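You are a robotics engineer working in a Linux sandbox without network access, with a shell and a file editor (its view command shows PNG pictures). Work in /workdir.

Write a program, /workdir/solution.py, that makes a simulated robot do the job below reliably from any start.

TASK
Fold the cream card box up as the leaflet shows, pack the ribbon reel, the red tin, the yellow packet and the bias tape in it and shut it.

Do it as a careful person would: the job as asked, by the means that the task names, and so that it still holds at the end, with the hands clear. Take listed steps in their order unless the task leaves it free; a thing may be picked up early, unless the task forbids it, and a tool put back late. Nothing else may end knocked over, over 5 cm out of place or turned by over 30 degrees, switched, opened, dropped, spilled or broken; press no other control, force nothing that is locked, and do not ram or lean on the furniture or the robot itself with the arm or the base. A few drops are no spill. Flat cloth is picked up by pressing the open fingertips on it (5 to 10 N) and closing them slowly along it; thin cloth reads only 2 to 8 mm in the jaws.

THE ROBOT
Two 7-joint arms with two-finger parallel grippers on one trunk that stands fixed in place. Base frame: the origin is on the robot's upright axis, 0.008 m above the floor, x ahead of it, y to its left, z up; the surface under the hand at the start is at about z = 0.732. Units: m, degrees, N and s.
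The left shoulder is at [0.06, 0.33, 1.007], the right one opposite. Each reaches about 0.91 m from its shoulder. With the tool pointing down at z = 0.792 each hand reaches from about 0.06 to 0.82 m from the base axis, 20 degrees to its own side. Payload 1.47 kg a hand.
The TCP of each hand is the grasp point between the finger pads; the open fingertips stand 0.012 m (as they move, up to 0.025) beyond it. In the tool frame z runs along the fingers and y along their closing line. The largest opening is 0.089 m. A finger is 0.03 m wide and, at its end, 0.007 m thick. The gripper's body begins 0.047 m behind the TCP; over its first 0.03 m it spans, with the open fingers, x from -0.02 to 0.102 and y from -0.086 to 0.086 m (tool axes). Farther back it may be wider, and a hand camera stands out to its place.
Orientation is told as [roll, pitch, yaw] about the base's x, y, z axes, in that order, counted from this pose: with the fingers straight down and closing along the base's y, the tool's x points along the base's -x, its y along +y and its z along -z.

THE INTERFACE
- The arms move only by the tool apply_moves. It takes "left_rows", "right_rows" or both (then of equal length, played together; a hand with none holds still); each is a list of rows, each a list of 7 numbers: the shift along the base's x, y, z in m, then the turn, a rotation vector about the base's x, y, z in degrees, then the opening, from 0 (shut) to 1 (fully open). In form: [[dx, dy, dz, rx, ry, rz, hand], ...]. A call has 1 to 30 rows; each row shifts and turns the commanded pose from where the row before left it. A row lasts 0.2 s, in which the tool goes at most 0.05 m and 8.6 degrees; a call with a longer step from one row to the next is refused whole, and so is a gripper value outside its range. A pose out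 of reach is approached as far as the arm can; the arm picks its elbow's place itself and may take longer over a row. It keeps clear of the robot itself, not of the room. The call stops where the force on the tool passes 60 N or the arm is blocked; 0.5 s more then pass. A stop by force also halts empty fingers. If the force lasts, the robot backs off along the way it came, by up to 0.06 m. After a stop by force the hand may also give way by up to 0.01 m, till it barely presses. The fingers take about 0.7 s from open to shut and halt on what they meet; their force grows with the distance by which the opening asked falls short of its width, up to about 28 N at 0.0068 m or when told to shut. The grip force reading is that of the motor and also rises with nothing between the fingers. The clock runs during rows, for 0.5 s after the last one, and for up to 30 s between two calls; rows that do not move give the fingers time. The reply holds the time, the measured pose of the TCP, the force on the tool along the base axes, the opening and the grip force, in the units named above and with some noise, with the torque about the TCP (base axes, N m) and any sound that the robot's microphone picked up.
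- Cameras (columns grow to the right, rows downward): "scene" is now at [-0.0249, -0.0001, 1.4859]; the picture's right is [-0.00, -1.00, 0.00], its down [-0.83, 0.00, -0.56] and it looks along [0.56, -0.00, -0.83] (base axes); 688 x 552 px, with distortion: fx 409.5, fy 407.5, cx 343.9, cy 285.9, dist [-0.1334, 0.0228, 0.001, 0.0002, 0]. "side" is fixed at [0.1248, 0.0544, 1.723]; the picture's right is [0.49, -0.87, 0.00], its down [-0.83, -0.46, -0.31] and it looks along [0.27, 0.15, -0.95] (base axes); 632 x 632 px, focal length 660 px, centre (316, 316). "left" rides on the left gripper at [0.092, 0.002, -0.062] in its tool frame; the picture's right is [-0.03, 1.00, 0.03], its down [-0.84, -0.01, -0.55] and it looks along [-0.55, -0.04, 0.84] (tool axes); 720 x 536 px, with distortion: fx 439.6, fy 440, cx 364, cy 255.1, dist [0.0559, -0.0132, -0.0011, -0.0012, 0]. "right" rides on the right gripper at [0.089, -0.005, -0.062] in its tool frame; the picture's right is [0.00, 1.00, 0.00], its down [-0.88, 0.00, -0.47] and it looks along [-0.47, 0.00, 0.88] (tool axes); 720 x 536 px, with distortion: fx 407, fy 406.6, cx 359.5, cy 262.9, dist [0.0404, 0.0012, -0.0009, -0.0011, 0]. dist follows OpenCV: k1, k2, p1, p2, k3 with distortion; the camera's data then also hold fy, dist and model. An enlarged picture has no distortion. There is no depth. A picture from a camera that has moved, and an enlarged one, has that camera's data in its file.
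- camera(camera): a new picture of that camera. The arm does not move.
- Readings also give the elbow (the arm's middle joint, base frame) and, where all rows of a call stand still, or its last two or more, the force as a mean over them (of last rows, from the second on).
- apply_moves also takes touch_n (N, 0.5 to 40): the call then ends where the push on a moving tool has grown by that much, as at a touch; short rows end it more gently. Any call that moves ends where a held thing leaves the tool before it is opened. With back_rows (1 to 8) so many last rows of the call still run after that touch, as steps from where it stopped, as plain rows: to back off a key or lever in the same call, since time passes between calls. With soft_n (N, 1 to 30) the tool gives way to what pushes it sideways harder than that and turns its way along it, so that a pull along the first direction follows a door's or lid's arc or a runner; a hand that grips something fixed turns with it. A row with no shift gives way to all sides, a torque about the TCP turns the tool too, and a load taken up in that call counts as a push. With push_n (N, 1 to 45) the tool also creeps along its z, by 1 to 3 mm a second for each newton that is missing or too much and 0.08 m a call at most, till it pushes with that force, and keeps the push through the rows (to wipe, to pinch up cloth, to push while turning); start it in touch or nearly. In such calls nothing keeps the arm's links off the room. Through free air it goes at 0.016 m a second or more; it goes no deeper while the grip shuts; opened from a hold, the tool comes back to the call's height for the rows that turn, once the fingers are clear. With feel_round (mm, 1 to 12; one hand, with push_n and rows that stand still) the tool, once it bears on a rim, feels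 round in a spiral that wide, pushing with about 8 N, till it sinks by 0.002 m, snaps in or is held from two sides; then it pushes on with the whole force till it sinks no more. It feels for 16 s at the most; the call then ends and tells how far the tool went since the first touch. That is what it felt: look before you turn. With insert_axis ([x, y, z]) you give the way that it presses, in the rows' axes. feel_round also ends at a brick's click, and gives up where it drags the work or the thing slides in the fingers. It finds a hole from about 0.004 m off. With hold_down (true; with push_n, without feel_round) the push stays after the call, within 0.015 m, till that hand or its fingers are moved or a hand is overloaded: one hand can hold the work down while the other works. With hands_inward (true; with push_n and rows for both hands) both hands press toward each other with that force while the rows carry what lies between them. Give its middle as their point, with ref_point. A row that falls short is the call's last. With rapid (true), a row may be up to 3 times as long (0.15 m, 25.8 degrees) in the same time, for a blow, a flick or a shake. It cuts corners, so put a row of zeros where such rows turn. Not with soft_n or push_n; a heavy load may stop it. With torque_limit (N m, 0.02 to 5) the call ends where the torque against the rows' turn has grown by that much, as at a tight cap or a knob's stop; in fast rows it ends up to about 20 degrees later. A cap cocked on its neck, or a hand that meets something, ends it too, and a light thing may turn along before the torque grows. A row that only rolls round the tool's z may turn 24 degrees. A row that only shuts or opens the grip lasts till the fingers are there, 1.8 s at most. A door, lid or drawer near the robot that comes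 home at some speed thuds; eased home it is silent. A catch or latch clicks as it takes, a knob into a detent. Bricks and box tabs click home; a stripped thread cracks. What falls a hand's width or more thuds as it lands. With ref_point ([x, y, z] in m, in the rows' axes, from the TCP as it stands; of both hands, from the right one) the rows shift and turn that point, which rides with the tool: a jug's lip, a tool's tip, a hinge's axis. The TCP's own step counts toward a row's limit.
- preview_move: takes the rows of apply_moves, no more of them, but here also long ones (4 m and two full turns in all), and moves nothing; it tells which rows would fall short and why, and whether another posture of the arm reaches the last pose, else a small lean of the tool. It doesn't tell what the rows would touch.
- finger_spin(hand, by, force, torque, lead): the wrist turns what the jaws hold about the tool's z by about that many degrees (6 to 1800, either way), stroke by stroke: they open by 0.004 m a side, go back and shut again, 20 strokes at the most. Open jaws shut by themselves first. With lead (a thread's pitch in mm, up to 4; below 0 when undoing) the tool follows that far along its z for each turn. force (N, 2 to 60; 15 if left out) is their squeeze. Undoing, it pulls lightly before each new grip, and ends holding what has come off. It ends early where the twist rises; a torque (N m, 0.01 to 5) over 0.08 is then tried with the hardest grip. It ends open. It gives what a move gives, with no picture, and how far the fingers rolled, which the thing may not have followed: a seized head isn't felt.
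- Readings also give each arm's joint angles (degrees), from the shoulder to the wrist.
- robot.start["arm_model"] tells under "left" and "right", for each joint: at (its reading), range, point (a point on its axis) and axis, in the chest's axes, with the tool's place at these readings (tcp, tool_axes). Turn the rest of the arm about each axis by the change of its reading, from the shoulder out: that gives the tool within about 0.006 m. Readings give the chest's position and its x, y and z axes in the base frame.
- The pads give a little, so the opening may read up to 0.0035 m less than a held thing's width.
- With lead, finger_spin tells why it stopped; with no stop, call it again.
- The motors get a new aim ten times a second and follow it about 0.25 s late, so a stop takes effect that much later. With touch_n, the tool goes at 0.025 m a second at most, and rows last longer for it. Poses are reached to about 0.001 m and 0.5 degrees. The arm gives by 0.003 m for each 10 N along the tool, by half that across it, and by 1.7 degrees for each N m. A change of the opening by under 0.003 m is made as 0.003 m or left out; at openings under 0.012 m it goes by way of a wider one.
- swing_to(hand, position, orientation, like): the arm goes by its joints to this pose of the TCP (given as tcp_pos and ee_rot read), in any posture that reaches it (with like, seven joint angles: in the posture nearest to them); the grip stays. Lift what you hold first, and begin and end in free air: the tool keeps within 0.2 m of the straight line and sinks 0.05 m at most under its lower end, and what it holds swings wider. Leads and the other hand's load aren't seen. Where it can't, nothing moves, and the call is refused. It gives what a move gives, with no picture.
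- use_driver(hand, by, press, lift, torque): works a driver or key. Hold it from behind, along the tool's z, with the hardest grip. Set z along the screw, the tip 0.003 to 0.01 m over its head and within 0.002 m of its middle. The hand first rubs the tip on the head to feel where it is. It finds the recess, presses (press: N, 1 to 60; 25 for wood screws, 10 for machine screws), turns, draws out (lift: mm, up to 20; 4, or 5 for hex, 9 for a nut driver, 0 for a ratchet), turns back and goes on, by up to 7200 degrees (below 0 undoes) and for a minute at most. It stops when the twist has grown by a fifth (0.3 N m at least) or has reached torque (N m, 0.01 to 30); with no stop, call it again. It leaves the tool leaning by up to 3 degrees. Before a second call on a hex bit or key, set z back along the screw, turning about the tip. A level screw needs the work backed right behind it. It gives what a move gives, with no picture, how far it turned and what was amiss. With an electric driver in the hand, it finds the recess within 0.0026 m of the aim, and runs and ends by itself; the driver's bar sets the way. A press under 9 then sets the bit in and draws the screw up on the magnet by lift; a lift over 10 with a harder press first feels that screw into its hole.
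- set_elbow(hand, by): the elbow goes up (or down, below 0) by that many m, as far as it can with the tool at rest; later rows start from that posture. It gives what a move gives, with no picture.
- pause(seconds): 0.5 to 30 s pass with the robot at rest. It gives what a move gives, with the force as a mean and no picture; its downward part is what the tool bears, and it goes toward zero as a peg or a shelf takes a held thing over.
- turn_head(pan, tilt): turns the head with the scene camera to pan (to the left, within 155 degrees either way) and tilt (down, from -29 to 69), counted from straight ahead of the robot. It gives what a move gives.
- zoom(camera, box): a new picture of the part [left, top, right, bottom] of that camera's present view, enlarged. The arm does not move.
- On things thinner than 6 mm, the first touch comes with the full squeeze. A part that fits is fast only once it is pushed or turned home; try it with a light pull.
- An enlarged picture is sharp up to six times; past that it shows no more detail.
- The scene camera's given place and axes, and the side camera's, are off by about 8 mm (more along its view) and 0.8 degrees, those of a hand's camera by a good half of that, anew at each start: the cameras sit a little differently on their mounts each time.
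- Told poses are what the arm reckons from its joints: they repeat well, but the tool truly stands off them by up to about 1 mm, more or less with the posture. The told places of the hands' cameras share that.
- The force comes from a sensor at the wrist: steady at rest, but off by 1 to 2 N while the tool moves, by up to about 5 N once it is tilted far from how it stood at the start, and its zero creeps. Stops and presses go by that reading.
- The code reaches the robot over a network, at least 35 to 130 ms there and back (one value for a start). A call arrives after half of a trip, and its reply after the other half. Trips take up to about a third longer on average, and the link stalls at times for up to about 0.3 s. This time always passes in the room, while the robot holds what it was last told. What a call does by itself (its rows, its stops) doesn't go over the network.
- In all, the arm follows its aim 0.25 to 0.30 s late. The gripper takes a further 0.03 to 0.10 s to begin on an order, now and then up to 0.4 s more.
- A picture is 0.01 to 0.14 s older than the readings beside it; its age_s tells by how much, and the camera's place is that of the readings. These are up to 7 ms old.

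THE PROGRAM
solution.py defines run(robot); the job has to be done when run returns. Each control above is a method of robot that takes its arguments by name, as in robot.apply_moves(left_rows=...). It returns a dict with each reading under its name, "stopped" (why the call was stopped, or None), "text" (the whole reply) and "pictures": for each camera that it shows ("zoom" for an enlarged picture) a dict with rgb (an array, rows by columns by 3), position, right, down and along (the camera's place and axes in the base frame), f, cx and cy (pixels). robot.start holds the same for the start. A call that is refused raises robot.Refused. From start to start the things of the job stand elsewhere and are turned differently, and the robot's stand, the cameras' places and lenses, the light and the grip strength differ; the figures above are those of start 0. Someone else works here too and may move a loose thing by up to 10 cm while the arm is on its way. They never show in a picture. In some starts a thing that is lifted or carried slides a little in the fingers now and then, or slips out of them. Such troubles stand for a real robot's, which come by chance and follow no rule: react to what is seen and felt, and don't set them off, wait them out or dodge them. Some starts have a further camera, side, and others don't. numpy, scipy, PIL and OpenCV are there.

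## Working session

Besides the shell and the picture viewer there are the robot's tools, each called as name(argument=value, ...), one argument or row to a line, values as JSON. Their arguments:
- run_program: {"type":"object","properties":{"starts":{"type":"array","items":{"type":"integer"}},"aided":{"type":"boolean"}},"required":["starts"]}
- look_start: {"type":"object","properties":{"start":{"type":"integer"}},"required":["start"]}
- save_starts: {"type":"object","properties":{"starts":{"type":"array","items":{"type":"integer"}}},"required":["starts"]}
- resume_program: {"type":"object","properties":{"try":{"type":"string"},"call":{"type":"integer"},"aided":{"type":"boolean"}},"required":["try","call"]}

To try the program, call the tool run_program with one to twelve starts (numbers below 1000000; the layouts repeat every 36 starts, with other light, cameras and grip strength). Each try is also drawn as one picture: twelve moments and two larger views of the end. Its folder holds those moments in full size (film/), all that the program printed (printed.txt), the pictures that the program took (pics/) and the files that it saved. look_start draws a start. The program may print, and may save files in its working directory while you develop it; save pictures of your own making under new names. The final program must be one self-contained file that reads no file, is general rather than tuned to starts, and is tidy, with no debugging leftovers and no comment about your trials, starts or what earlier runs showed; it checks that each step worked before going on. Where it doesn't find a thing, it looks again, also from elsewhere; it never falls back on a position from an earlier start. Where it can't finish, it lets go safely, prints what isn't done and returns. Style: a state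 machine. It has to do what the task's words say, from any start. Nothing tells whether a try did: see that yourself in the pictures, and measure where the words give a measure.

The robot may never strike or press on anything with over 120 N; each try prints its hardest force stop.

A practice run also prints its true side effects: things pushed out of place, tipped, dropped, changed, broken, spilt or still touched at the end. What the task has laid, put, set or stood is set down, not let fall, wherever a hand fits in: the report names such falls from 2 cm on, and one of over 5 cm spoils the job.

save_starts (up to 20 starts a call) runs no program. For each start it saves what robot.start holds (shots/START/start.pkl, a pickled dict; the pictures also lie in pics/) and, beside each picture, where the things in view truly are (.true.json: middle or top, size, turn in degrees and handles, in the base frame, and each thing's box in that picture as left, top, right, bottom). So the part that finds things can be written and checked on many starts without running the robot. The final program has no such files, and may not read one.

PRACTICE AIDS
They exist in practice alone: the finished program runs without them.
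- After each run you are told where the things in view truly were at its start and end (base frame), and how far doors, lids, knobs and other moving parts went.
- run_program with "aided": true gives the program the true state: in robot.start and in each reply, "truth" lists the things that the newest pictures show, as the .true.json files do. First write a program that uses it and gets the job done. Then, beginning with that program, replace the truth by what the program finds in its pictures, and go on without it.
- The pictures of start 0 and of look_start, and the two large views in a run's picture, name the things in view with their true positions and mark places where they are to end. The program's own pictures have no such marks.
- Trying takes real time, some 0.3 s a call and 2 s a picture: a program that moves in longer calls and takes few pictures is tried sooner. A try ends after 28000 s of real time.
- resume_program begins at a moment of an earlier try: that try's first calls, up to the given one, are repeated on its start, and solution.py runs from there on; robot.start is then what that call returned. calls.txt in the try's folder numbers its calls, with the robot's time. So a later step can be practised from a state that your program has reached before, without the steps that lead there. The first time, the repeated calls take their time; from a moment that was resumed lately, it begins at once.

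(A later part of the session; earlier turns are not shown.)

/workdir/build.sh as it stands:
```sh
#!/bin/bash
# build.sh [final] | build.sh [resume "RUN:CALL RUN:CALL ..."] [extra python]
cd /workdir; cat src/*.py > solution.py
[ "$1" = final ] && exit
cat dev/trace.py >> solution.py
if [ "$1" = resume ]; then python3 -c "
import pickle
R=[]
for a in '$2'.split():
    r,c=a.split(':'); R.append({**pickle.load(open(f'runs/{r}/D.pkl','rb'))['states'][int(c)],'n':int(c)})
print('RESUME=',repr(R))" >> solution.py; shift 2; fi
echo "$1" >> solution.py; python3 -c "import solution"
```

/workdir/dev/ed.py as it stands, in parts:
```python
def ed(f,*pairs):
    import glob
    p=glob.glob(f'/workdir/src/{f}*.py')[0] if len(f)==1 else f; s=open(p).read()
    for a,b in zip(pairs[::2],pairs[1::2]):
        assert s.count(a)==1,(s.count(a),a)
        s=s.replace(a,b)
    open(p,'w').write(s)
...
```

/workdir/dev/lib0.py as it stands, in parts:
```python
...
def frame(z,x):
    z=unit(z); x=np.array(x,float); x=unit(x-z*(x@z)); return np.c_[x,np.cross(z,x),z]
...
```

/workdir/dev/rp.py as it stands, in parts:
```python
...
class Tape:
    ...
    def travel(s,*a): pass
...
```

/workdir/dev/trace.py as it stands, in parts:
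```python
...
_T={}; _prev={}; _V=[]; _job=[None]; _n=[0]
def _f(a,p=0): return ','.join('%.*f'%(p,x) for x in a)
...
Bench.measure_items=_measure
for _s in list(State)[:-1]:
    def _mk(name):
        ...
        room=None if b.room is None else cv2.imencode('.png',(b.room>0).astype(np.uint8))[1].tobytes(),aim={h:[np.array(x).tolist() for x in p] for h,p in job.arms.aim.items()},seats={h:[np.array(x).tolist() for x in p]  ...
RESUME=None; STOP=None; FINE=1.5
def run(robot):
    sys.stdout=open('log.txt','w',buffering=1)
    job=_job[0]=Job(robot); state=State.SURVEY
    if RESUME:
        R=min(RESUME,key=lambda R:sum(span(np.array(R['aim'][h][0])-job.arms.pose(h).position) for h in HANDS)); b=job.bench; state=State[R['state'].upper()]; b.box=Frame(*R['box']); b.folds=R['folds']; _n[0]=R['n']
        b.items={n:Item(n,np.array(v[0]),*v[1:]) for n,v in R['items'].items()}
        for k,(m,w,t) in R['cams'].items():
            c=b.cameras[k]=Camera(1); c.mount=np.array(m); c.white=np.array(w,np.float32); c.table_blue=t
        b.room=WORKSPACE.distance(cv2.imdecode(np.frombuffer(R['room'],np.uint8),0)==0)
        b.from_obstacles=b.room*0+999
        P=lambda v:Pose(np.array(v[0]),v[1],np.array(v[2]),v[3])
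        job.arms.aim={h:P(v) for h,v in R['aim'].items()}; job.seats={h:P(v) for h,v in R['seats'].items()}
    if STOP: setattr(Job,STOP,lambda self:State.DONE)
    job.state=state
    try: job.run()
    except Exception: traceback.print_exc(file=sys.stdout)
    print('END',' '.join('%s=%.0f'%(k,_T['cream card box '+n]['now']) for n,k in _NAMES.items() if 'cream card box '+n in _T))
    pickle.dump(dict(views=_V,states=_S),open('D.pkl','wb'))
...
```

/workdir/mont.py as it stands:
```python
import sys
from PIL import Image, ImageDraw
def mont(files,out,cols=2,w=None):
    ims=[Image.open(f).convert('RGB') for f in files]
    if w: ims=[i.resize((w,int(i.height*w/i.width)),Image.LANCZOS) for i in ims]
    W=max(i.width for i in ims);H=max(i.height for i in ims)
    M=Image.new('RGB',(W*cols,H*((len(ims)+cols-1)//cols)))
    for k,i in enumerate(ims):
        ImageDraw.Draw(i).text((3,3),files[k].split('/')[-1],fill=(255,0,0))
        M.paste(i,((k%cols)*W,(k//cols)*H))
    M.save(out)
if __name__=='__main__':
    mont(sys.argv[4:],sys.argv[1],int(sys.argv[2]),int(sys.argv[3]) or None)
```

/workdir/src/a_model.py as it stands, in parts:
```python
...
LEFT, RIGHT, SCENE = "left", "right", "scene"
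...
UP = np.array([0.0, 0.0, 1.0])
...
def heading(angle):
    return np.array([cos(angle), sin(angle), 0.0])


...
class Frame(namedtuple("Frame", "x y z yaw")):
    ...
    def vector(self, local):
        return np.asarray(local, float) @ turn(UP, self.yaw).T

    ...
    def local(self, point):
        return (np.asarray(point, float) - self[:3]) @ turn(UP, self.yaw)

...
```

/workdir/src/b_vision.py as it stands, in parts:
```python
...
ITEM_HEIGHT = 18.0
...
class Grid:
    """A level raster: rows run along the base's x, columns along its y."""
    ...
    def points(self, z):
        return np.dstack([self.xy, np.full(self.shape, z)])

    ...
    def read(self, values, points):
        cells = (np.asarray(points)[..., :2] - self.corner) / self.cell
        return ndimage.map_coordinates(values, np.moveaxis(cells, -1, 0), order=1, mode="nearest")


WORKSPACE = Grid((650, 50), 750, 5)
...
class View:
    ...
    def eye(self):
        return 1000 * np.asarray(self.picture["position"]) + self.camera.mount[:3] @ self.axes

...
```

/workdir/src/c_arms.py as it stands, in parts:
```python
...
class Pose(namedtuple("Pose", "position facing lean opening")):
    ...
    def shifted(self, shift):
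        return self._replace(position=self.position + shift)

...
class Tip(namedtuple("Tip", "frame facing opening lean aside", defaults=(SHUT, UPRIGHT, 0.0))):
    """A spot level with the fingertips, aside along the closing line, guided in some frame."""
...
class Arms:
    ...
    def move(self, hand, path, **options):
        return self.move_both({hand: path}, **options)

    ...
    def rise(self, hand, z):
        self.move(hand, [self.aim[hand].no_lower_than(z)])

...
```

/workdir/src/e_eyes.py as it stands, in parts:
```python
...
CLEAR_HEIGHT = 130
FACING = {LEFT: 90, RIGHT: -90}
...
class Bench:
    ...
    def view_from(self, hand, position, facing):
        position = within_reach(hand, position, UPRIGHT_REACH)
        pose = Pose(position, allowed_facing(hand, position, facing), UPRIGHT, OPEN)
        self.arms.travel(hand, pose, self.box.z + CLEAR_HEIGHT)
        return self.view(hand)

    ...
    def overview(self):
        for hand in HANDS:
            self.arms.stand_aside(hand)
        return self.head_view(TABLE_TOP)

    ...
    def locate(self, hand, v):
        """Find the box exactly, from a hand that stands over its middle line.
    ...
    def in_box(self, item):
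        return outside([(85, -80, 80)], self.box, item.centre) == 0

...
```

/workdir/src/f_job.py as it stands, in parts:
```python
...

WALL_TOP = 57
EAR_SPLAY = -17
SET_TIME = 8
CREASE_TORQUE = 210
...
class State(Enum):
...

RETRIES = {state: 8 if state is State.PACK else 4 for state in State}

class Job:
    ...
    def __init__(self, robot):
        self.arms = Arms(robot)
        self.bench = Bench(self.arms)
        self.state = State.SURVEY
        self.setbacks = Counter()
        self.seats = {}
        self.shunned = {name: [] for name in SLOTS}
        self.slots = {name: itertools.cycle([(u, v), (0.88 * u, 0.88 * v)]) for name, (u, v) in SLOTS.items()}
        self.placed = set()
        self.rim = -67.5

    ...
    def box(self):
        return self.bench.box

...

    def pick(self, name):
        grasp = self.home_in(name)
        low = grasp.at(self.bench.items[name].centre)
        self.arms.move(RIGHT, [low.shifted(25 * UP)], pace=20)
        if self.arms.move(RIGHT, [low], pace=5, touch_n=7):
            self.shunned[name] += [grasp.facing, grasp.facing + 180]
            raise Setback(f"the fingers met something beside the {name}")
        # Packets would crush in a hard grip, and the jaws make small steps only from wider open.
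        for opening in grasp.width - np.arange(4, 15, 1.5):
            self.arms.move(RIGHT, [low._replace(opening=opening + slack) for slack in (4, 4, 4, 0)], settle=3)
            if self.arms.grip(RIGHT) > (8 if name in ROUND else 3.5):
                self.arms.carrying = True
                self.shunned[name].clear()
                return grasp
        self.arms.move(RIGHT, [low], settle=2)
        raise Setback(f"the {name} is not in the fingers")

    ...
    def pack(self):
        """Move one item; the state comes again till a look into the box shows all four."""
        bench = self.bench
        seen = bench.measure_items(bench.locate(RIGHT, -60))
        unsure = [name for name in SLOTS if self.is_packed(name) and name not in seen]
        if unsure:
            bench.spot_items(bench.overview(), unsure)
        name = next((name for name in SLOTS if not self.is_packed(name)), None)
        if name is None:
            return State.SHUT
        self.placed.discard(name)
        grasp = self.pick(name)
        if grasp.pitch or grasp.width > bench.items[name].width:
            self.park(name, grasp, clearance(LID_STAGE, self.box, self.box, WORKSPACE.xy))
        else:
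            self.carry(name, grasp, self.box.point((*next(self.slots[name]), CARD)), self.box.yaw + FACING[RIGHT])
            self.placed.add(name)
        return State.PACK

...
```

```bash
cd /workdir && P=runs/158_start1109/pics; python3 mont.py m.png 4 360 $P/493_zoom.png $P/495_right.png $P/506_right.png $P/514_right.png $P/546_right.png $P/561_right.png $P/580_right.png $P/597_right.png; cat src/e_eyes.py
```

```text
# ---------------------------------------------------------------- keeping track of things

CLEAR_HEIGHT = 130
FACING = {LEFT: 90, RIGHT: -90}
HEAD_POSES = ((0, 56), (20, 52), (-20, 52), (0, 42))
TABLE_TOP = circle((600, 40, TABLE_Z), 600)
LOOKOUT = np.array([500, -200, TABLE_Z + 290])


class Bench:
    """What is known of the table, the box and the items, and the looks that keep it true."""

    def __init__(self, arms):
        self.arms = arms
        self.cameras, self.folds, self.items = {}, {}, {}
        self.box = Frame(520, 100, TABLE_Z, 0)
        self.room = self.from_obstacles = None
        self.head_poses = itertools.cycle(HEAD_POSES)

    def view(self, camera):
        return View(self.cameras[camera], self.arms.call("camera", camera=camera)["pictures"][camera])

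    def head_view(self, outline):
        """An enlarged picture, from the head, of what lies within an outline."""
        scene = self.view(SCENE)
        pixels = scene.project(outline)
        corners = np.clip([pixels.min(0), pixels.max(0)], 0, scene.rgb.shape[1::-1])
        reply = self.arms.call("zoom", camera=SCENE, box=corners.astype(int).ravel().tolist())
        return View(scene.camera, reply["pictures"]["zoom"])

    def turn_head(self):
        pan, tilt = next(self.head_poses)
        self.arms.call("turn_head", pan=pan, tilt=tilt)

    def view_from(self, hand, position, facing):
        position = within_reach(hand, position, UPRIGHT_REACH)
        pose = Pose(position, allowed_facing(hand, position, facing), UPRIGHT, OPEN)
        self.arms.travel(hand, pose, self.box.z + CLEAR_HEIGHT)
        return self.view(hand)

    def view_over(self, hand, v):
        return self.view_from(hand, self.box.point((0, v, 190)), self.box.yaw + FACING[hand])

    def overview(self):
        for hand in HANDS:
            self.arms.stand_aside(hand)
        return self.head_view(TABLE_TOP)

    def further_views(self):
        """The table with the head turned this way and that, and then from the right hand."""
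        for _ in HEAD_POSES[1:]:
            self.turn_head()
            yield self.overview()
        yield self.view_from(RIGHT, LOOKOUT, FACING[RIGHT])

    def survey(self):
        """Find the flat blank, feel its height, calibrate the cameras on it and map the table."""
        self.cameras = {SCENE: Camera(1), LEFT: Camera(0.6), RIGHT: Camera(0.6)}
        scene = self.overview()
        ahead = abs(WORKSPACE.xy - (560, 120)).max(-1) <= 260
        scene.learn_colours(ahead, ahead)
        self.box = search_box(scene, Frame(520, 100, TABLE_Z, 0), {}, 350, 180)
        if fit_box(scene, self.box, {}).match.share < 0.3:
            raise Setback("the blank is not in view")
        views = [self.head_view(circle(self.box.point((0, 60, 0)), 330))]
        self.box = self.box._replace(z=self.feel_height())
        from_blank = distance_from_blank(self.box)
        for hand, v, facing in ((RIGHT, -150, -90), (LEFT, 150, -70), (LEFT, 130, 90)):
            views.append(self.view_from(hand, self.box.point((-30, v, 210)), self.box.yaw + facing))
            views[-1].learn_colours(from_blank < -25, from_blank < 90)
        matches = [view.match(sight_box(view, self.box, {}, 70, 6).box, {}, 20) for view in views]
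        for reach in (16, 8, 4, 3, 3):
            self.box, misfit = calibrate([match for match in matches if match.share > 0.3], self.box)
            matches = [view.match(self.box, {}, reach) for view in views]
        if misfit > 1.5 or sum(match.share > 0.3 for match in matches) < 3:
            raise Setback("the views of the blank disagree")
        self.room, self.from_obstacles = map_table(scene, self.box)
        self.spot_items(scene, SLOTS)

    def feel_height(self):
        tip = Tip(self.box, FACING[LEFT])
        self.arms.travel(LEFT, tip.at((-30, 50, 35)), self.box.z + CLEAR_HEIGHT)
        if not self.arms.move(LEFT, [tip.at((-30, 50, -25))], pace=3, touch_n=3):
            raise Setback("the finger did not meet the blank")
        height = self.box.z + tip.where(self.arms.pose(LEFT))[2] - CARD
        self.arms.rise(LEFT, height + CLEAR_HEIGHT)
        self.arms.stand_aside(LEFT)
        return height

    def spot_items(self, scene, names):
        """Rough places of items; one that does not show in the scene is looked for from elsewhere."""
        grid = Grid((550, 0), 500, 2)
        on_table = WORKSPACE.read(self.room, grid.xy) > -5
        for view in itertools.chain([scene], self.further_views()):
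            found = {name: find_item(view, name, self.box.z, grid, on_table) for name in names}
            for name, item in found.items():
                if item:
                    self.items[name] = item._replace(length=USUAL_SIZE[name][0], width=USUAL_SIZE[name][1])
            names = [name for name, item in found.items() if not item]
            if not names:
                return
        raise Setback("cannot see the " + " or the ".join(names))

    def locate(self, hand, v):
        """Find the box exactly, from a hand that stands over its middle line.

        Less of its outline has to show where that only confirms its place.
        """
        for _ in range(3):
            view = self.view_over(hand, v)
            box, match, doubt = sight_box(view, self.box, self.folds, 110, 21)
            shift = span(np.subtract(box, self.box))
            if match.share < (0.2 if shift < 6 else 0.33) or doubt > 3:
                break
            self.box = box
            if shift < 20:
                return view
        raise Setback("the box is not where it was")

    def check_fold(self, name, least, hand, v):
        """See that a panel which was folded square has stayed up."""
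        self.folds[name] = 89
        view = self.locate(hand, v)
        self.folds[name] = measure_fold(view, self.box, self.folds, name)
        if self.folds[name] < least:
            raise Setback(f"the {name[0]} sprang back")

    def check_lid(self):
        """See from the head that the back wall and the lid have stayed up."""
        scene = self.overview()
        self.folds = max(({**self.folds, "back": angle, "lid": angle / 3} for angle in range(0, 71, 3)),
                         key=lambda folds: scene.match(self.box, folds, 3).share)
        if self.folds["back"] < 33:
            raise Setback("the lid fell back")

    def find_again(self):
        """Look for the box from the head, with both hands out of the way."""
        scene = self.overview()
        box, match, _ = sight_box(scene, self.box, self.folds, 200, 60)
        if match.share > 0.2:
            self.box = box

    def in_box(self, item):
        return outside([(85, -80, 80)], self.box, item.centre) == 0

    def measure_items(self, view):
        """Update the items that show whole near where they were; give their names."""
        seen = []
        for name, known in self.items.items():
            grid = Grid(known.centre, 150, 1)
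            item = find_item(view, name, self.box.z + CARD * self.in_box(known), grid,
                             WORKSPACE.read(self.room, grid.xy) > -5)
            if item and item.whole and view.shows(item.centre + UP * ITEM_HEIGHT, item.length / 2 + 4):
                self.items[name] = item
                seen.append(name)
        return seen

    def others(self, name):
        return [item for item in self.items.values() if item.name != name]

    def note_obstacle(self, spot):
        """Keep later parking spots half a hand's radius off this one."""
        around = span(WORKSPACE.xy - spot[:2]) + HAND_RADIUS / 2
        self.from_obstacles = np.minimum(self.from_obstacles, around)

    def from_walls(self, points):
        """Level distance of points from the parts of the box that stand up."""
        if "front" not in self.folds:
            return np.full(len(points), 100.0)
        local = self.box.local(points)
        tray = abs(np.maximum(abs(local[:, 0]) - 86, abs(local[:, 1]) - 78)) - 4
        return np.minimum(tray, outside([(88, 100, 320)], self.box, points))
```

View /workdir/m.png

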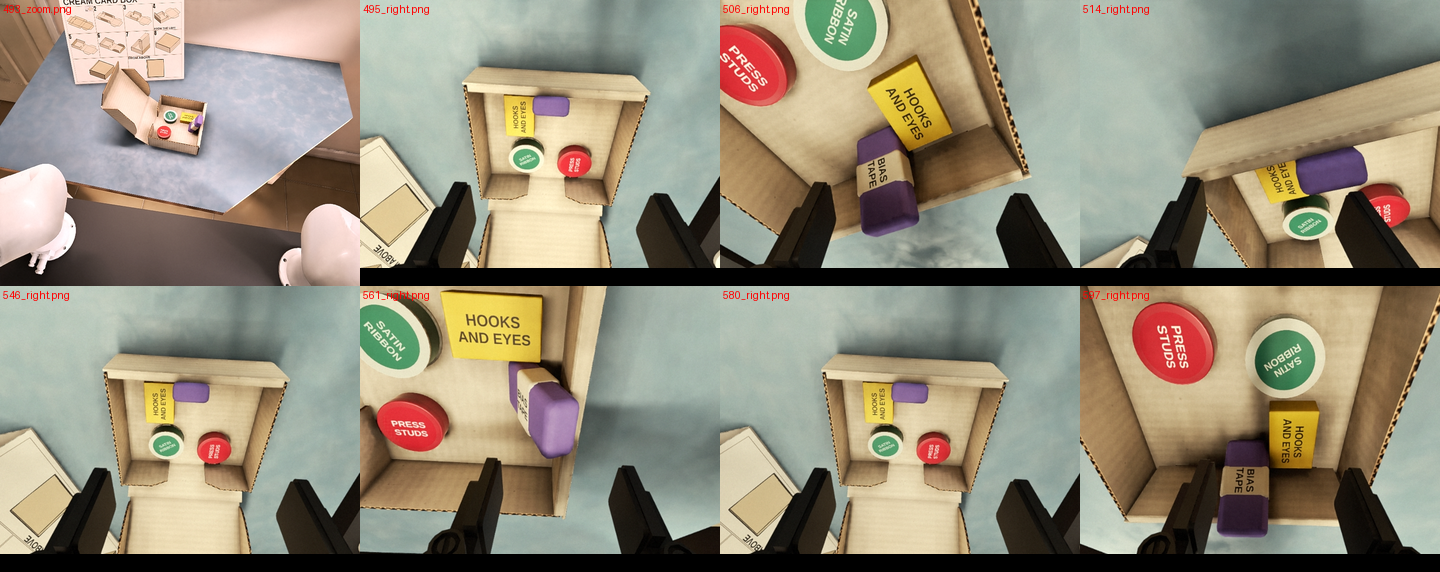

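```bash
cd /workdir; sed -n '/^class Item/,/^def map_table/p' src/b_vision.py; grep -n "ITEM_HEIGHT =\|USUAL_SIZE =\|^ROUND" -A1 src/*.py; cat dev/misplace.py; cat dev/ed.py; sed -n '/^class Grasp/,$p' src/d_plan.py
```

```text
class Item(namedtuple("Item", "name centre length width yaw")):
    @property
    def whole(self):
        """Whether the size seen is that of the whole item."""
        return np.allclose((self.length, self.width), USUAL_SIZE[self.name], rtol=0.1, atol=7)

    def distance(self, points):
        local = abs(Frame(*self.centre, self.yaw).local(points))
        if self.name in ROUND:
            return span(local) - self.length / 2
        return np.maximum(local[..., 0] - self.length / 2, local[..., 1] - self.width / 2)


class Grid:
    """A level raster: rows run along the base's x, columns along its y."""

    def __init__(self, centre, radius, cell):
        self.corner, self.cell = np.asarray(centre[:2], float) - radius, cell
        self.shape = (int(2 * radius / cell) + 1,) * 2
        self.xy = self.corner + cell * np.moveaxis(np.indices(self.shape), 0, -1)

    def points(self, z):
        return np.dstack([self.xy, np.full(self.shape, z)])

    def fill(self, polygons):
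        mask = np.zeros(self.shape, np.uint8)
        for polygon in polygons:
            cells = (polygon[:, :2] - self.corner) / self.cell
            cv2.fillPoly(mask, [np.round(cells[:, ::-1]).astype(np.int32)], 1)
        return mask > 0

    def hull(self, mask):
        return cv2.convexHull(self.xy[mask].astype(np.float32))[:, 0]

    def distance(self, mask):
        """Distance from the marked cells, negative inside them."""
        if not mask.any():
            return np.full(self.shape, 1000.0)
        return self.cell * (ndimage.distance_transform_edt(~mask) - ndimage.distance_transform_edt(mask))

    def read(self, values, points):
        cells = (np.asarray(points)[..., :2] - self.corner) / self.cell
        return ndimage.map_coordinates(values, np.moveaxis(cells, -1, 0), order=1, mode="nearest")


WORKSPACE = Grid((650, 50), 750, 5)


class Camera:
    """What is learnt about one camera: its mounting error and how it renders colours."""

    def __init__(self, slack):
        self.slack = slack * np.array([8, 8, 8, 0.8, 0.8, 0.8])
        self.mount = np.zeros(6)
        self.white = None
        self.table_blue = None


class View:
    """A picture that can be read at points of the base frame."""

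    def __init__(self, camera, picture):
        self.camera, self.picture = camera, picture
        self.rgb = cv2.GaussianBlur(picture["rgb"].astype(np.float32), (0, 0), 0.8) + 10
        self.axes = np.array([picture["right"], picture["down"], picture["along"]], float)

    @property
    def eye(self):
        return 1000 * np.asarray(self.picture["position"]) + self.camera.mount[:3] @ self.axes

    def project(self, points):
        picture = self.picture
        rays = (points - self.eye) @ (turn(self.camera.mount[3:], 1) @ self.axes).T
        x, y = np.moveaxis(rays[..., :2] / np.maximum(rays[..., 2:], 1), -1, 0)
        if picture.get("dist") is not None:
            k1, k2, p1, p2, k3 = picture["dist"]
            x, y = np.clip(x, -3, 3), np.clip(y, -3, 3)
            r2 = np.minimum(x * x + y * y, 2)
            k = 1 + k1 * r2 + k2 * r2 ** 2 + k3 * r2 ** 3
            x, y = (x * k + 2 * p1 * x * y + p2 * (r2 + 2 * x * x),
                    y * k + 2 * p2 * x * y + p1 * (r2 + 2 * y * y))
        return np.stack([picture["f"] * x + picture["cx"],
                         picture.get("fy", picture["f"]) * y + picture["cy"]], -1)

    def shows(self, centre, radius):
        pixels = self.project(circle(centre, radius))
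        return (pixels > 0).all() and (pixels < self.rgb.shape[1::-1]).all()

    def colours(self, pixels):
        """Colours at a 2-D array of pixels; almost black outside the picture."""
        return cv2.remap(self.rgb, np.clip(pixels, -9, 9999).astype(np.float32), None,
                         cv2.INTER_LINEAR, borderValue=(1, 1, 1))

    def learn_colours(self, card, table):
        """Of these cells of the workspace, the brightest are card and the somewhat bluer ones table."""
        rgb = self.colours(self.project(WORKSPACE.points(TABLE_Z)))
        card, table = (rgb[cells & (rgb.max(-1) > 50)] for cells in (card, table))
        if len(card) < 200:
            raise Setback("the blank is not in view")
        white = np.median(card[card[:, 0] >= np.percentile(card[:, 0], 80)], axis=0)
        blue = np.log(table[:, 2] / table[:, 0] * white[0] / white[2])
        self.camera.white = white
        self.camera.table_blue = np.percentile(np.r_[TABLE_BLUE, blue[abs(blue - TABLE_BLUE) < 0.18]], 70)

    def tints(self, pixels):
        """Brightness, and red and blue against green, all relative to the card."""
        rgb = self.colours(pixels) / self.camera.white
        return rgb.mean(-1), np.log(rgb[..., 0] / rgb[..., 1]), np.log(rgb[..., 2] / rgb[..., 1])

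    def card_and_table(self, pixels):
        light, red, blue = self.tints(pixels)
        burnt_out = self.colours(pixels)[..., 0] > 242
        table = (blue - red > 0.45 * self.camera.table_blue) & (light > 0.13) & ~burnt_out
        return ~table & (light > 0.4) & (blue - red > -0.3) & (abs(red) < 0.2), table

    def likeness(self, name, pixels):
        """How strongly an item's colour shows; card and table score about nought."""
        light, red, blue = self.tints(pixels)
        return (light > 0.12) * np.clip({
            REEL: -red - np.maximum(blue, 0.3 * red),
            TIN: red - 0.5 * abs(blue),
            PACKET: -blue - abs(red),
            TAPE: np.minimum(2 * red + blue, 2 * blue - red),
        }[name], 0, 0.9)

    def faces(self, box, folds):
        """The panels' outlines in the box frame, each on its face toward the camera."""
        eye, faces = box.local(self.eye), []
        for name in PANELS:
            points = folded_outline(name, folds)
            normal = np.cross(points, np.roll(points, -1, 0)).sum(0)
            normal *= np.sign(normal @ (eye - points[0])) / np.linalg.norm(normal)
            faces.append(points + normal * CARD / 2)
        return faces

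    def silhouette(self, box, folds):
        """Points of the box that lie on its silhouette, and the outward normals in the picture."""
        faces = self.faces(box, folds)
        mask = np.zeros(self.rgb.shape[:2], np.uint8)
        for face in faces:
            cv2.fillPoly(mask, [np.round(self.project(box.point(face))).astype(np.int32)], 1)
        points, tangents = np.concatenate([along_outline(face) for face in faces[1:]], axis=1)
        mask = cv2.morphologyEx(mask, cv2.MORPH_CLOSE, np.ones((9, 9), np.uint8))
        pixels = self.project(box.point(points))
        normals = (self.project(box.point(points + tangents)) - pixels) @ [[0, 1], [-1, 0]]
        normals /= np.linalg.norm(normals, axis=1, keepdims=True) + 1e-9
        before, after = (ndimage.map_coordinates(mask, (pixels + k * normals).T[::-1], order=0, cval=9)
                         .astype(int) for k in (-3, 3))
        keep = before + after == 1
        return points[keep], (normals * (before - after)[:, None])[keep]

    def match(self, box, folds, reach):
        """Pair silhouette points with the nearest end of the card within reach pixels.

        Raised panels may be shaded, so only their hue tells them from the table.
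        Flat ones are bright, but may overhang it.
        """
        points, normals = self.silhouette(box, folds)
        if not len(points):
            return Match(self, points, normals, normals, 0.0)
        pixels = self.project(box.point(points))
        steps = np.arange(-reach - 8.0, reach + 9.0)
        lines = pixels[:, None] + steps[:, None] * normals[:, None]
        card, table = self.card_and_table(lines)
        light, red, blue = self.tints(lines)
        flat = abs(points[:, 2:] - CARD) < 0.3
        hue = np.clip((red - blue) / self.camera.table_blue, -1, 0)
        drop = -np.gradient(0.2 * hue + flat * light, axis=1)
        ends = np.where(flat, np.roll(card, 3, 1) & np.roll(~card, -7, 1),
                        np.roll(~table, 3, 1) & np.roll(table, -3, 1))
        edge = (drop > 0.02) & (drop == ndimage.maximum_filter1d(drop, 9, axis=1)) & ends & (abs(steps) <= reach)
        rows = np.flatnonzero(edge.any(1))
        best = np.where(edge, abs(steps), np.inf).argmin(1)[rows]
        a, b, c = (drop[rows, best + k] for k in (-1, 0, 1))
        offset = steps[best] + 0.5 * (a - c) / (a - 2 * b + c - 1e-6)
        found = pixels[rows] + offset[:, None] * normals[rows]
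        return Match(self, points[rows], normals[rows], found, len(rows) / len(points))


class Match(namedtuple("Match", "view points normals found share")):
    def misfit(self, box):
        """Misfit in pixels; high points count less, as the creases' angles are inexact."""
        miss = ((self.view.project(box.point(self.points)) - self.found) * self.normals).sum(1)
        return miss / (1 + self.points[:, 2] / 25)


def search_box(view, guess, folds, distance, angle):
    """Rough place of the box, within a distance and an angle of the guess."""
    field, patch = Grid(guess, 380 + distance, 5), Grid(guess, 380, 5)
    card, table = view.card_and_table(view.project(field.points(guess.z)))
    seen = card.astype(np.float32) - table
    eye, results = view.eye, []
    outlines = [folded_outline(name, folds) for name in PANELS]
    for yaw in guess.yaw + np.arange(-angle, angle + 1, 3):
        rays = [guess._replace(yaw=yaw).point(outline) - eye for outline in outlines]
        inside = patch.fill([eye + ray * (guess.z - eye[2]) / ray[:, 2:] for ray in rays]).astype(np.float32)
        template = 3 * inside - 2 * cv2.dilate(inside, np.ones((9, 9), np.uint8))
        _, score, _, (column, row) = cv2.minMaxLoc(cv2.matchTemplate(seen, template, cv2.TM_CCORR))
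        results.append((score, Frame(*(field.xy[row, column] + 380), guess.z, yaw)))
    return max(results)[1]


Sighting = namedtuple("Sighting", "box match doubt")


def fit_box(view, box, folds):
    """Refine the box's place by its silhouette; the doubt is in mm."""
    def misfit(step):
        return np.concatenate([match.misfit(box.nudged(step)), step / 50])

    for reach in (24, 12, 6, 4):
        match = view.match(box, folds, reach)
        if not match.share:
            return Sighting(box, match, np.inf)
        result = least_squares(misfit, np.zeros(3), loss="cauchy", f_scale=reach / 4)
        box = box.nudged(result.x)
    return Sighting(box, match, 3 / (np.linalg.svd(result.jac, compute_uv=False)[-1] + 1e-6))


def sight_box(view, guess, folds, distance, angle):
    """Fit the box where it is thought to be, unless a search finds a much better match."""
    near = fit_box(view, guess, folds)
    far = fit_box(view, search_box(view, guess, folds, distance, angle), folds)
    better = far.match.share > 1.15 * near.match.share and len(far.match.points) > len(near.match.points)
    return far if better or near.doubt > 3 else near


def measure_fold(view, box, folds, name):
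    """A raised panel's angle, by the flutes in its cut top edge; nought if they do not show."""
    flutes = np.sqrt(abs(cv2.cornerMinEigenVal(np.log(view.rgb[..., 0]), 5)))
    angles, scores = np.arange(30, 126), []
    for angle in angles:
        points, _ = along_outline(folded_outline(name, {**folds, name: angle}))
        pixels = view.project(box.point(points[points[:, 2] > 0.9 * points[:, 2].max()]))
        scores.append(np.percentile(ndimage.map_coordinates(flutes, pixels.T[::-1], order=1), 35))
    scores = ndimage.gaussian_filter1d(scores, 1)
    return angles[scores.argmax()] if scores.max() > 0.03 else 0


def calibrate(matches, box):
    """Solve for the flat blank's place and the cameras' mounting errors together."""
    cameras = list(dict.fromkeys(match.view.camera for match in matches))

    def misfit(values):
        for camera, mount in zip(cameras, values[3:].reshape(-1, 6)):
            camera.mount = mount * camera.slack
        return np.concatenate([match.misfit(box.nudged(values)) / 3 for match in matches]
                              + [values[:3] / 100, values[3:]])

    result = least_squares(misfit, np.zeros(3 + 6 * len(cameras)))
    return box.nudged(result.x), 3 * np.sqrt(np.mean(misfit(result.x) ** 2))


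def find_item(view, name, z, grid, allowed):
    """The footprint of an item that rests at height z, found by its colour, or None."""
    score = view.likeness(name, view.project(grid.points(z + ITEM_HEIGHT))) * allowed
    smooth = ndimage.gaussian_filter(score, (9 if name == REEL else 5) / grid.cell)
    mask = ndimage.binary_opening(score > np.clip(0.4 * smooth.max(), 0.15, 0.35))
    peak = np.unravel_index((smooth * mask).argmax(), smooth.shape)
    groups, _ = ndimage.label(grid.distance(mask) <= PRINT_GAP[name] / 2)
    patches, _ = ndimage.label(mask & (groups == groups[peak]))
    areas = np.bincount(patches.ravel(), patches.ravel() > 0)
    mask = areas[patches] > (0 if name in ROUND else 0.2 * areas.max())
    if smooth[peak] < 0.16 or not 150 < mask.sum() * grid.cell ** 2 < 6000:
        return None
    shape, eye = grid.hull(mask), view.eye
    if name in ROUND:
        # Only the far and lateral edges are those of the top: the near one may be the side's.
        sight = Frame(*eye[:2], z, bearing(shape.mean(0) - eye[:2]))
        along, across, _ = sight.local(np.c_[shape, np.full(len(shape), z)]).T
        centre = sight.point((along.max() - np.ptp(across) / 2, across.min() + np.ptp(across) / 2, 0))
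        diameter = (np.ptp(across) + grid.cell) / (REEL_LABEL if name == REEL else 1)
        return Item(name, centre, diameter, diameter, 0)
    foot = eye[:2] + (shape - eye[:2]) * (eye[2] - z - 2) / (eye[2] - z - ITEM_HEIGHT)
    area, shape = cv2.intersectConvexConvex(shape, foot.astype(np.float32))
    if area <= 0:
        return None
    centre, size, yaw = cv2.minAreaRect(shape)
    width, length = np.sort(size) + grid.cell
    return Item(name, np.array([*centre, z]), length, width, yaw + 90 * (size[1] > size[0]))


def distance_from_blank(box):
    return WORKSPACE.distance(WORKSPACE.fill([box.point(folded_outline(name, {})) for name in PANELS]))


def map_table(view, box):
src/b_vision.py:7:ROUND = (REEL, TIN)
src/b_vision.py:8:USUAL_SIZE = {REEL: (51, 51), TIN: (45, 45), PACKET: (57, 37), TAPE: (69, 34)}
src/b_vision.py-9-PRINT_GAP = {REEL: 4, TIN: 12, PACKET: 12, TAPE: 40}
src/b_vision.py:10:ITEM_HEIGHT = 18.0
src/b_vision.py-11-REEL_LABEL = 0.75
_c=Job.carry; _once={TIN:(25,-30),TAPE:(0,25)}
def _carry(self,name,grasp,spot,facing):
    if name in _once and self.state is State.PACK and span(self.box.local(spot))<70:
        k=self.setbacks[State.PACK]; self.setbacks[State.PACK]=5; it=self.bench.items[name]
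        try: _c(self,name,grasp,self.box.point((*_once.pop(name),CARD)),facing)
        finally: self.setbacks[State.PACK]=k; self.bench.items[name]=it
        raise Setback('misplaced for the test')
    _c(self,name,grasp,spot,facing)
Job.carry=_carry
def ed(f,*pairs):
    import glob
    p=glob.glob(f'/workdir/src/{f}*.py')[0] if len(f)==1 else f; s=open(p).read()
    for a,b in zip(pairs[::2],pairs[1::2]):
        assert s.count(a)==1,(s.count(a),a)
        s=s.replace(a,b)
    open(p,'w').write(s)
def between(f,a,b,new):
    import glob
    p=glob.glob(f'/workdir/src/{f}*.py')[0] if len(f)==1 else f; s=open(p).read()
    assert s.count(a)==1,(s.count(a),a); i=s.index(a); j=s.index(b,i+1)
    open(p,'w').write(s[:i]+new+s[j:])
class Grasp(namedtuple("Grasp", "facing pitch width opening")):
    def at(self, centre):
        """The right hand's pose, with its fingers round an item that stands there."""
        tip = Tip(Frame(*centre, self.facing), 0, self.width, self.pitch * heading(0))
        return tip.at((0, 0, 4 + 15 * abs(sin(self.pitch))))._replace(opening=self.opening)


def choose_grasp(item, others, room, from_obstacles, walls, shunned, former):
    """How to take an item so that the fingers and the hand's body have space.

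    walls gives the distance from the box, which the fingers' wide upper links
    have to clear too.  shunned lists facings that did not work.  A former
    grasp is kept, unless another is much better.
    """
    if item.name in ROUND:
        options = [(facing, item.width) for facing in range(0, 360, 15)]
    else:
        options = [(item.yaw + quarter, item.length if quarter % 180 else item.width)
                   for quarter in range(0, 360, 90)]
    excess = max(0, span(item.centre - SHOULDER[RIGHT]) - UPRIGHT_REACH)
    ranked = []
    for facing, width in options:
        twist = wrist_twist(RIGHT, item.centre, facing)
        pitch = -min(35, excess / 3.5 / cos(twist)) if abs(twist) < 60 and excess > 15 else 0
        short = max(0, excess - 15 + 3.5 * pitch * cos(twist))
        change = min(20, abs(wrap(facing - former.facing))) if former else 0
        hand = Frame(*item.centre, facing)
        body = WORKSPACE.read(from_obstacles, hand.point([(105, 0, 0), (0, 80, 0), (0, -80, 0)])).min()
        for gap in (12, 8, 5):
            opening = min(OPEN, width + 2 * gap)
            fingers, links = (hand.point([(x, side * (opening / 2 + y), 0) for x in (-15, 0, 15)
                                          for y in depths for side in (1, -1)])
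                              for depths in ((0, 13), (0, 10, 20, 30)))
            space = min([walls(links).min()] + [other.distance(fingers).min() for other in others])
            cost = (30 * max(0, 5 - space) + 30 * max(0, 5 - walls(fingers).min()) + 10 * max(0, -25 - body)
                    + 10 * short + 10 * max(0, abs(twist) - MAX_TWIST) + 5 * change
                    + 200 * sum(abs(wrap(facing - tried)) < 20 for tried in shunned)
                    + 2 * max(0, -25 - WORKSPACE.read(room, hand.point([(110, 0, 0)]))[0])
                    + 3 * (width - opening) + 100 * (width > item.width) + 0.1 * abs(twist + 90))
            ranked.append((cost, Grasp(facing, pitch, width, opening)))
    return min(ranked)[1]
```

```bash
cd /workdir && cat > /tmp/e.py <<'EOF'
exec(open('/workdir/dev/ed.py').read())
ed('b','''def find_item(view, name, z, grid, allowed):
    """The footprint of an item that rests at height z, found by its colour, or None."""
    score''','''def find_patch(view, name, z, grid, allowed):
    """The cells that an item's colour covers, level with its top if it rests at height z, or None."""
    score''','''    if smooth[peak] < 0.16 or not 150 < mask.sum() * grid.cell ** 2 < 6000:
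        return None
''','''    return mask if smooth[peak] >= 0.16 and 150 < mask.sum() * grid.cell ** 2 < 6000 else None


def find_middle(views, name, z, grid, allowed):
    """Where the lines of sight to an item cross, however it stands, or None."""
    across = []
    for view in views:
        mask = find_patch(view, name, z, grid, allowed)
        if mask is None:
            return None
        ray = grid.points(z + ITEM_HEIGHT)[mask].mean(0) - view.eye
        across.append(np.eye(3) - np.outer(ray, ray) / (ray @ ray))
    return np.linalg.solve(sum(across), sum(plane @ view.eye for plane, view in zip(across, views)))


def find_item(view, name, z, grid, allowed):
    """The footprint of an item that lies flat at height z, found by its colour, or None."""
    mask = find_patch(view, name, z, grid, allowed)
    if mask is None:
        return None
''')
ed('e','''        grid = Grid((550, 0), 500, 2)
        on_table = WORKSPACE.read(self.room, grid.xy) > -5
''','''        grid = Grid((550, 0), 500, 2)
''','''self.box.z, grid, on_table) for name''','''self.box.z, grid, self.on_table(grid)) for name''',
'''self.in_box(known), grid,
                             WORKSPACE.read(self.room, grid.xy) > -5)''','''self.in_box(known), grid, self.on_table(grid))''',
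'''    def spot_items(self, scene, names):''','''    def on_table(self, grid):
        return WORKSPACE.read(self.room, grid.xy) > -5

    def spot_items(self, scene, names):''',
'''    def others(self, name):''','''    def standing_middle(self, name):
        """Look at an item from the head and the hand; if it does not lie flat, give its middle in the box frame."""
        scene = self.overview()
        self.spot_items(scene, [name])
        centre = self.items[name].centre
        views = [scene, self.view_from(RIGHT, centre + 190 * UP, self.box.yaw + FACING[RIGHT])]
        grid = Grid(centre, 100, 1)
        middle = find_middle(views, name, self.box.z, grid, self.on_table(grid))
        return self.box.local(middle) if middle is not None and middle[2] > self.box.z + ITEM_HEIGHT + 6 else None

    def others(self, name):''')
ed('f','''RETRIES = {state: 8 if state is State.PACK else 4 for state in State}''',
'''SLIP_PRONE = (State.SIDES, State.FRONT_WALL, State.WINGS, State.FLAP, State.PACK)
RETRIES = {state: 10 if state in SLIP_PRONE else 4 for state in State}''',
'''WALL_TOP = 57
''','''WALL_TOP = 57
WALLS = {0: 86.5, 180: 86.5, -90: 78}
''',
'''        self.placed = set()
''','''        self.tried, self.placed = set(), set()
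''',
'''    def pick(self, name):''','''    def lay_flat(self, name):
        """An item that slipped may stand on end at a wall: rake its top away from the wall till it topples."""
        def at(ahead, height):
            return Tip(self.box, side % 180 - 90).at(middle * (1, 1, 0) + ahead * away + height * UP)

        for landing in (20, 24):
            middle = self.bench.standing_middle(name)
            if middle is None:
                return
            beyond, side = max((heading(side) @ middle - wall, side) for side, wall in WALLS.items())
            if beyond > 50:
                return
            away, ahead = np.copysign(1, beyond) * heading(side), max(landing - abs(beyond), -28)
            self.travel(RIGHT, at(-45, WALL_TOP + 30))
            self.arms.move(RIGHT, [at(-45, WALL_TOP + 4), at(ahead, WALL_TOP + 4), at(ahead, 32)], pace=5, touch_n=3)
            stroke = self.box.vector((25 - ahead) * away - 3 * UP)
            self.arms.move(RIGHT, [self.arms.aim[RIGHT].shifted(stroke)], pace=5, touch_n=10)
            self.arms.rise(RIGHT, self.box.z + CLEAR_HEIGHT)
            self.bench.locate(RIGHT, -60)

    def pick(self, name):''',
'''        self.placed.discard(name)
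''','''        self.placed.discard(name)
        if name in self.tried:
            self.lay_flat(name)
        self.tried.add(name)
''')
ed('/workdir/dev/trace.py','''for _s in list(State)[:-1]:''','''def _fm(views,name,*a,_g=find_middle):
    r=_g(views,name,*a); b=_job[0].box; t=_T.get(name)
    print('  # middle',name,None if r is None else _f(b.local(r)),'true',t and (_f(b.local(1000*np.array(t['centre']))),t.get('tilt'))); return r
find_middle=_fm
for _s in list(State)[:-1]:''')
EOF
python3 /tmp/e.py; ./build.sh resume "158_start1109:441" "STOP='shut'"; grep -n "^44[01] " runs/158_start1109/calls.txt; for s in 1101 1106; do grep "== pack" runs/156_start$s/log.txt | head -1; done
```

```text
440:440 854.1 s camera
441:441 854.2 s zoom
== pack call 329 t 656.4
== pack call 344 t 681.8
```

resume_program(
  try="158_start1109",
  call=441,
  aided=true,
)

```text
start 1109: the program ran to its end; ended at 1190 s after 231 calls; force stops 1, the hardest at 60 N; side effects: none; picture: runs/159_start1109/film.png
truly, at the start (base frame, m): cream card box middle [0.409, 0.264, 0.746], turned -11.0 degrees; ribbon reel middle [0.372, -0.101, 0.754], turned -133.0 degrees; cream card box inside top [0.409, 0.266, 0.748], turned -11.0 degrees; red tin middle [0.337, 0.011, 0.753], turned -45.0 degrees; yellow packet middle [0.539, -0.013, 0.753], turned 15.0 degrees; bias tape middle [0.529, -0.127, 0.754], turned -68.0 degrees; cream card box right side middle [0.52, 0.243, 0.746], turned to -0.0 degrees (shut 90.0, open 0.0); cream card box right front ear middle [0.5, 0.137, 0.746], turned to -0.0 degrees (shut 90.0, open 0.0); cream card box right back ear middle [0.54, 0.349, 0.746], turned to 0.0 degrees (shut 90.0, open 0.0); cream card box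 front wall middle [0.389, 0.157, 0.746], turned to -0.0 degrees (shut 90.0, open 0.0); cream card box back wall middle [0.429, 0.37, 0.746], turned to -0.0 degrees (shut 90.0, open 0.0); cream card box wall top middle [0.383, 0.128, 0.746], turned to -0.0 degrees (shut 90.0, open 0.0); leaflet middle [0.727, 0.262, 0.877], turned -78.0 degrees; cream card box left side middle [0.298, 0.285, 0.746], turned to -0.0 degrees (shut 90.0, open 0.0); cream card box inner wall middle [0.378, 0.099, 0.746], turned to -0.0 degrees (shut 90.0, open 0.0); cream card box left front ear middle [0.278, 0.179, 0.746], turned to -0.0 degrees (shut 90.0, open 0.0)
truly, at the end (base frame, m): cream card box middle [0.467, 0.035, 0.746], turned -8.0 degrees; ribbon reel middle [0.496, 0.064, 0.757], turned -145.0 degrees; cream card box inside top [0.467, 0.036, 0.748], turned -8.0 degrees; red tin middle [0.431, 0.079, 0.756], turned -102.0 degrees; yellow packet middle [0.514, -0.003, 0.756], turned -92.0 degrees; bias tape middle [0.477, -0.018, 0.777], turned -3.0 degrees; cream card box wall top middle [0.456, -0.043, 0.799], turned to 84.9 degrees (shut 90.0, open 0.0); cream card box inner wall middle [0.456, -0.039, 0.774], turned to 94.3 degrees (shut 90.0, open 0.0); cream card box front wall middle [0.455, -0.046, 0.773], turned to 89.5 degrees (shut 90.0, open 0.0); cream card box right front ear middle [0.513, -0.051, 0.773], turned to 89.9 degrees (shut 90.0, open 0.0); cream card box left front ear middle [0.399, -0.035, 0.773], turned to 89.6 degrees (shut 90.0, open 0.0); cream card box left side middle [0.381, 0.047, 0.773], turned to 90.1 degrees (shut 90.0, open 0.0); cream card box right side middle [0.553, 0.022, 0.773], turned to 88.9 degrees (shut 90.0, open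 0.0); cream card box right back ear middle [0.535, 0.103, 0.773], turned to 91.2 degrees (shut 90.0, open 0.0); cream card box left back ear middle [0.421, 0.12, 0.773], turned to 90.7 degrees (shut 90.0, open 0.0); cream card box back wall middle [0.481, 0.136, 0.763], turned to 38.2 degrees (shut 90.0, open 0.0)
truly, parts that move: cream card box right side turns from 90 (shut) to 0 (open) degrees: -0 at the start, -0 to 150.4 on the way, 88.9 at the end; cream card box right front ear turns from 90 (shut) to 0 (open) degrees: -0 at the start, -42.5 to 172 on the way, 89.9 at the end; cream card box right back ear turns from 90 (shut) to 0 (open) degrees: 0 at the start, -42.5 to 172 on the way, 91.2 at the end; cream card box front wall turns from 90 (shut) to 0 (open) degrees: -0 at the start, -0 to 90.6 on the way, 89.5 at the end; cream card box back wall turns from 90 (shut) to 0 (open) degrees: -0 at the start, -0.1 to 40.6 on the way, 38.2 at the end; cream card box wall top turns from 90 (shut) to 0 (open) degrees: -0 at the start, -0 to 87.3 on the way, 84.9 at the end; cream card box left side turns from 90 (shut) to 0 (open) degrees: -0 at the start, -0 to 151.5 on the way, 90.1 at the end; cream card box inner wall turns from 90 (shut) to 0 (open) degrees: -0 at the start, -0 to 106.9 on the way, 94.3 at the end
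```

```bash
cd /workdir && cat > lg3.sh <<'EOF'
#!/bin/bash
# lg3.sh RUN [lines]: packing recovery log
grep -E "lay_flat|middle|Setback|Not done|box is|!|Error|carry|travel.*g[0-9]" /workdir/runs/$1/log.txt | sed -E 's/:[0-9]+ +/ /; s/\.[0-9]([,)])/\1/g; s/ w0.0//; s/ in packing the items//' | cut -c1-115 | head -${2:-60}
EOF
chmod +x lg3.sh; ./lg3.sh 159_start1109 70; ls runs/159_start1109/pics/*right.png | sed 's/.*\///; s/_right.png//' | tr '\n' ' ' | tail -c 300
```

```text
453 carry r(30,33,75) w47.3 F(0,0,0) g16.3
454 carry r(30,33,6) w47.3 F(-0,0,1) g15.8 box(-0,0,-0,0) !touch
468 carry r(-35,39,75) w46.9 F(-0,0,0) g16.1 box(-1,-1,-0,0)
469 carry r(-35,40,7) w46.9 F(-0,0,0) g15.8 box(-0,0,-0,0) !touch
486 carry r(37,-31,75) w34.7 F(0,0,0) g6.2
487 carry r(37,-31,73) w34.7 F(-0,0,0) g6.1 !touch
488 carry r(40,-26,75) w34.7 F(0,0,0) g6.7
Setback: the yellow packet met something on its way down.
489 set_down r(39,-26,5) w34.7 F(0,0,0) g6.6 box(0,-7,-0,0) !touch
  # middle yellow packet 40,-21,11 true ('40,-30,11', 0)
511 travel r(39,-25,72) w46.9 F(-0,0,10) g2.0 box(3,0,0,0)
513 pick r(41,-25,48) w53.0 F(0,0,2) g1.2 box(-13,2,-3,0) !!stopped in row 2 (right hand): the force on the tool pa
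Setback: the move was stopped: stopped in row 2 (right hand): the force on the tool passed its limit at 60 N (the r
  # middle yellow packet 60,-18,11 true ('56,-28,11', 0)
561 pick r(57,-22,22) w50.0 F(-0,0,3) g2.5 box(16,3,0,0) !touch
Setback: the fingers met something beside the yellow packet.
  # middle yellow packet 56,-18,11 true ('52,-29,11', 0)
Setback: the yellow packet cannot be seen from close by.
  # middle yellow packet 57,-19,11 true ('53,-30,11', 0)
664 pick r(54,-25,22) w56.1 F(-1,0,3) g2.1 box(19,2,0,0) !touch
Setback: the fingers met something beside the yellow packet.
The box is folded, packed and shut.
498 501 504 514 517 520 529 532 535 538 556 563 566 569 578 585 588 596 605 613 616 627 634 637 645 654 663 671 674 682 689 692 700 708 716 719 729 
```

```bash
cd /workdir && ls -d runs/* | tail -3 && grep -n "def lay_flat" -A22 src/f_job.py && grep -n "placed\|tried" dev/trace.py; md5sum solution.py bak/final_v5.py; tail -c 300 solution.py
```

```text
runs/157_start1119
runs/158_start1109
runs/159_start1109
548:    def lay_flat(self, name):
549-        """An item that slipped may stand on end at a wall: rake its top away from the wall till it topples."""
550-        def at(ahead, height):
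551-            return Tip(self.box, side % 180 - 90).at(middle * (1, 1, 0) + ahead * away + height * UP)
552-
553-        for landing in (20, 24):
554-            middle = self.bench.standing_middle(name)
555-            if middle is None:
556-                return
557-            beyond, side = max((heading(side) @ middle - wall, side) for side, wall in WALLS.items())
558-            if beyond > 50:
559-                return
560-            away, ahead = np.copysign(1, beyond) * heading(side), max(landing - abs(beyond), -28)
561-            self.travel(RIGHT, at(-45, WALL_TOP + 30))
562-            self.arms.move(RIGHT, [at(-45, WALL_TOP + 4), at(ahead, WALL_TOP + 4), at(ahead, 32)], pace=5, touch_n=3)
563-            stroke = self.box.vector((25 - ahead) * away - 3 * UP)
564-            self.arms.move(RIGHT, [self.arms.aim[RIGHT].shifted(stroke)], pace=5, touch_n=10)
565-            self.arms.rise(RIGHT, self.box.z + CLEAR_HEIGHT)
566-            self.bench.locate(RIGHT, -60)
567-
568-    def pick(self, name):
569-        grasp = self.home_in(name)
570-        low = grasp.at(self.bench.items[name].centre)
a077ba9d54520cb51363e2bd9bc813d1  solution.py
e2dcaebd80d7313b055d55fe5ffec871  bak/final_v5.py
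4u\x00\x00\x00\x00IEND\xaeB`\x82', 'aim': {'left': [[280.0, 469.9, 1019.8000000000001], 90.2, [-0.0003490651415223675, 0.09999939076577903, 0.0], 0.0], 'right': [[279.3, -470.0, 1020.2], -90.00000000000001, [6.123233995736766e-18, 0.1, 0.0], 30.988052368164062]}, 'seats': {}, 'n': 441}]
STOP='shut'
```

```bash
cd /workdir && cat > /tmp/e.py <<'EOF'
exec(open('/workdir/dev/ed.py').read())
ed('f','''        self.arms.move(RIGHT, [low.shifted(25 * UP)], pace=20)
''','')
ed('/workdir/dev/trace.py','''        b.from_obstacles=b.room*0+999
''','''        b.from_obstacles=b.room*0+999
        job.placed={n for n,i in b.items.items() if state is State.PACK and b.in_box(i)}; job.tried=set(TRIED)
''','RESUME=None;','TRIED=(); RESUME=None;')
EOF
python3 /tmp/e.py; ./build.sh resume "158_start1109:441" "STOP='shut'; TRIED=[TAPE]"
```

```text
(no output)
```

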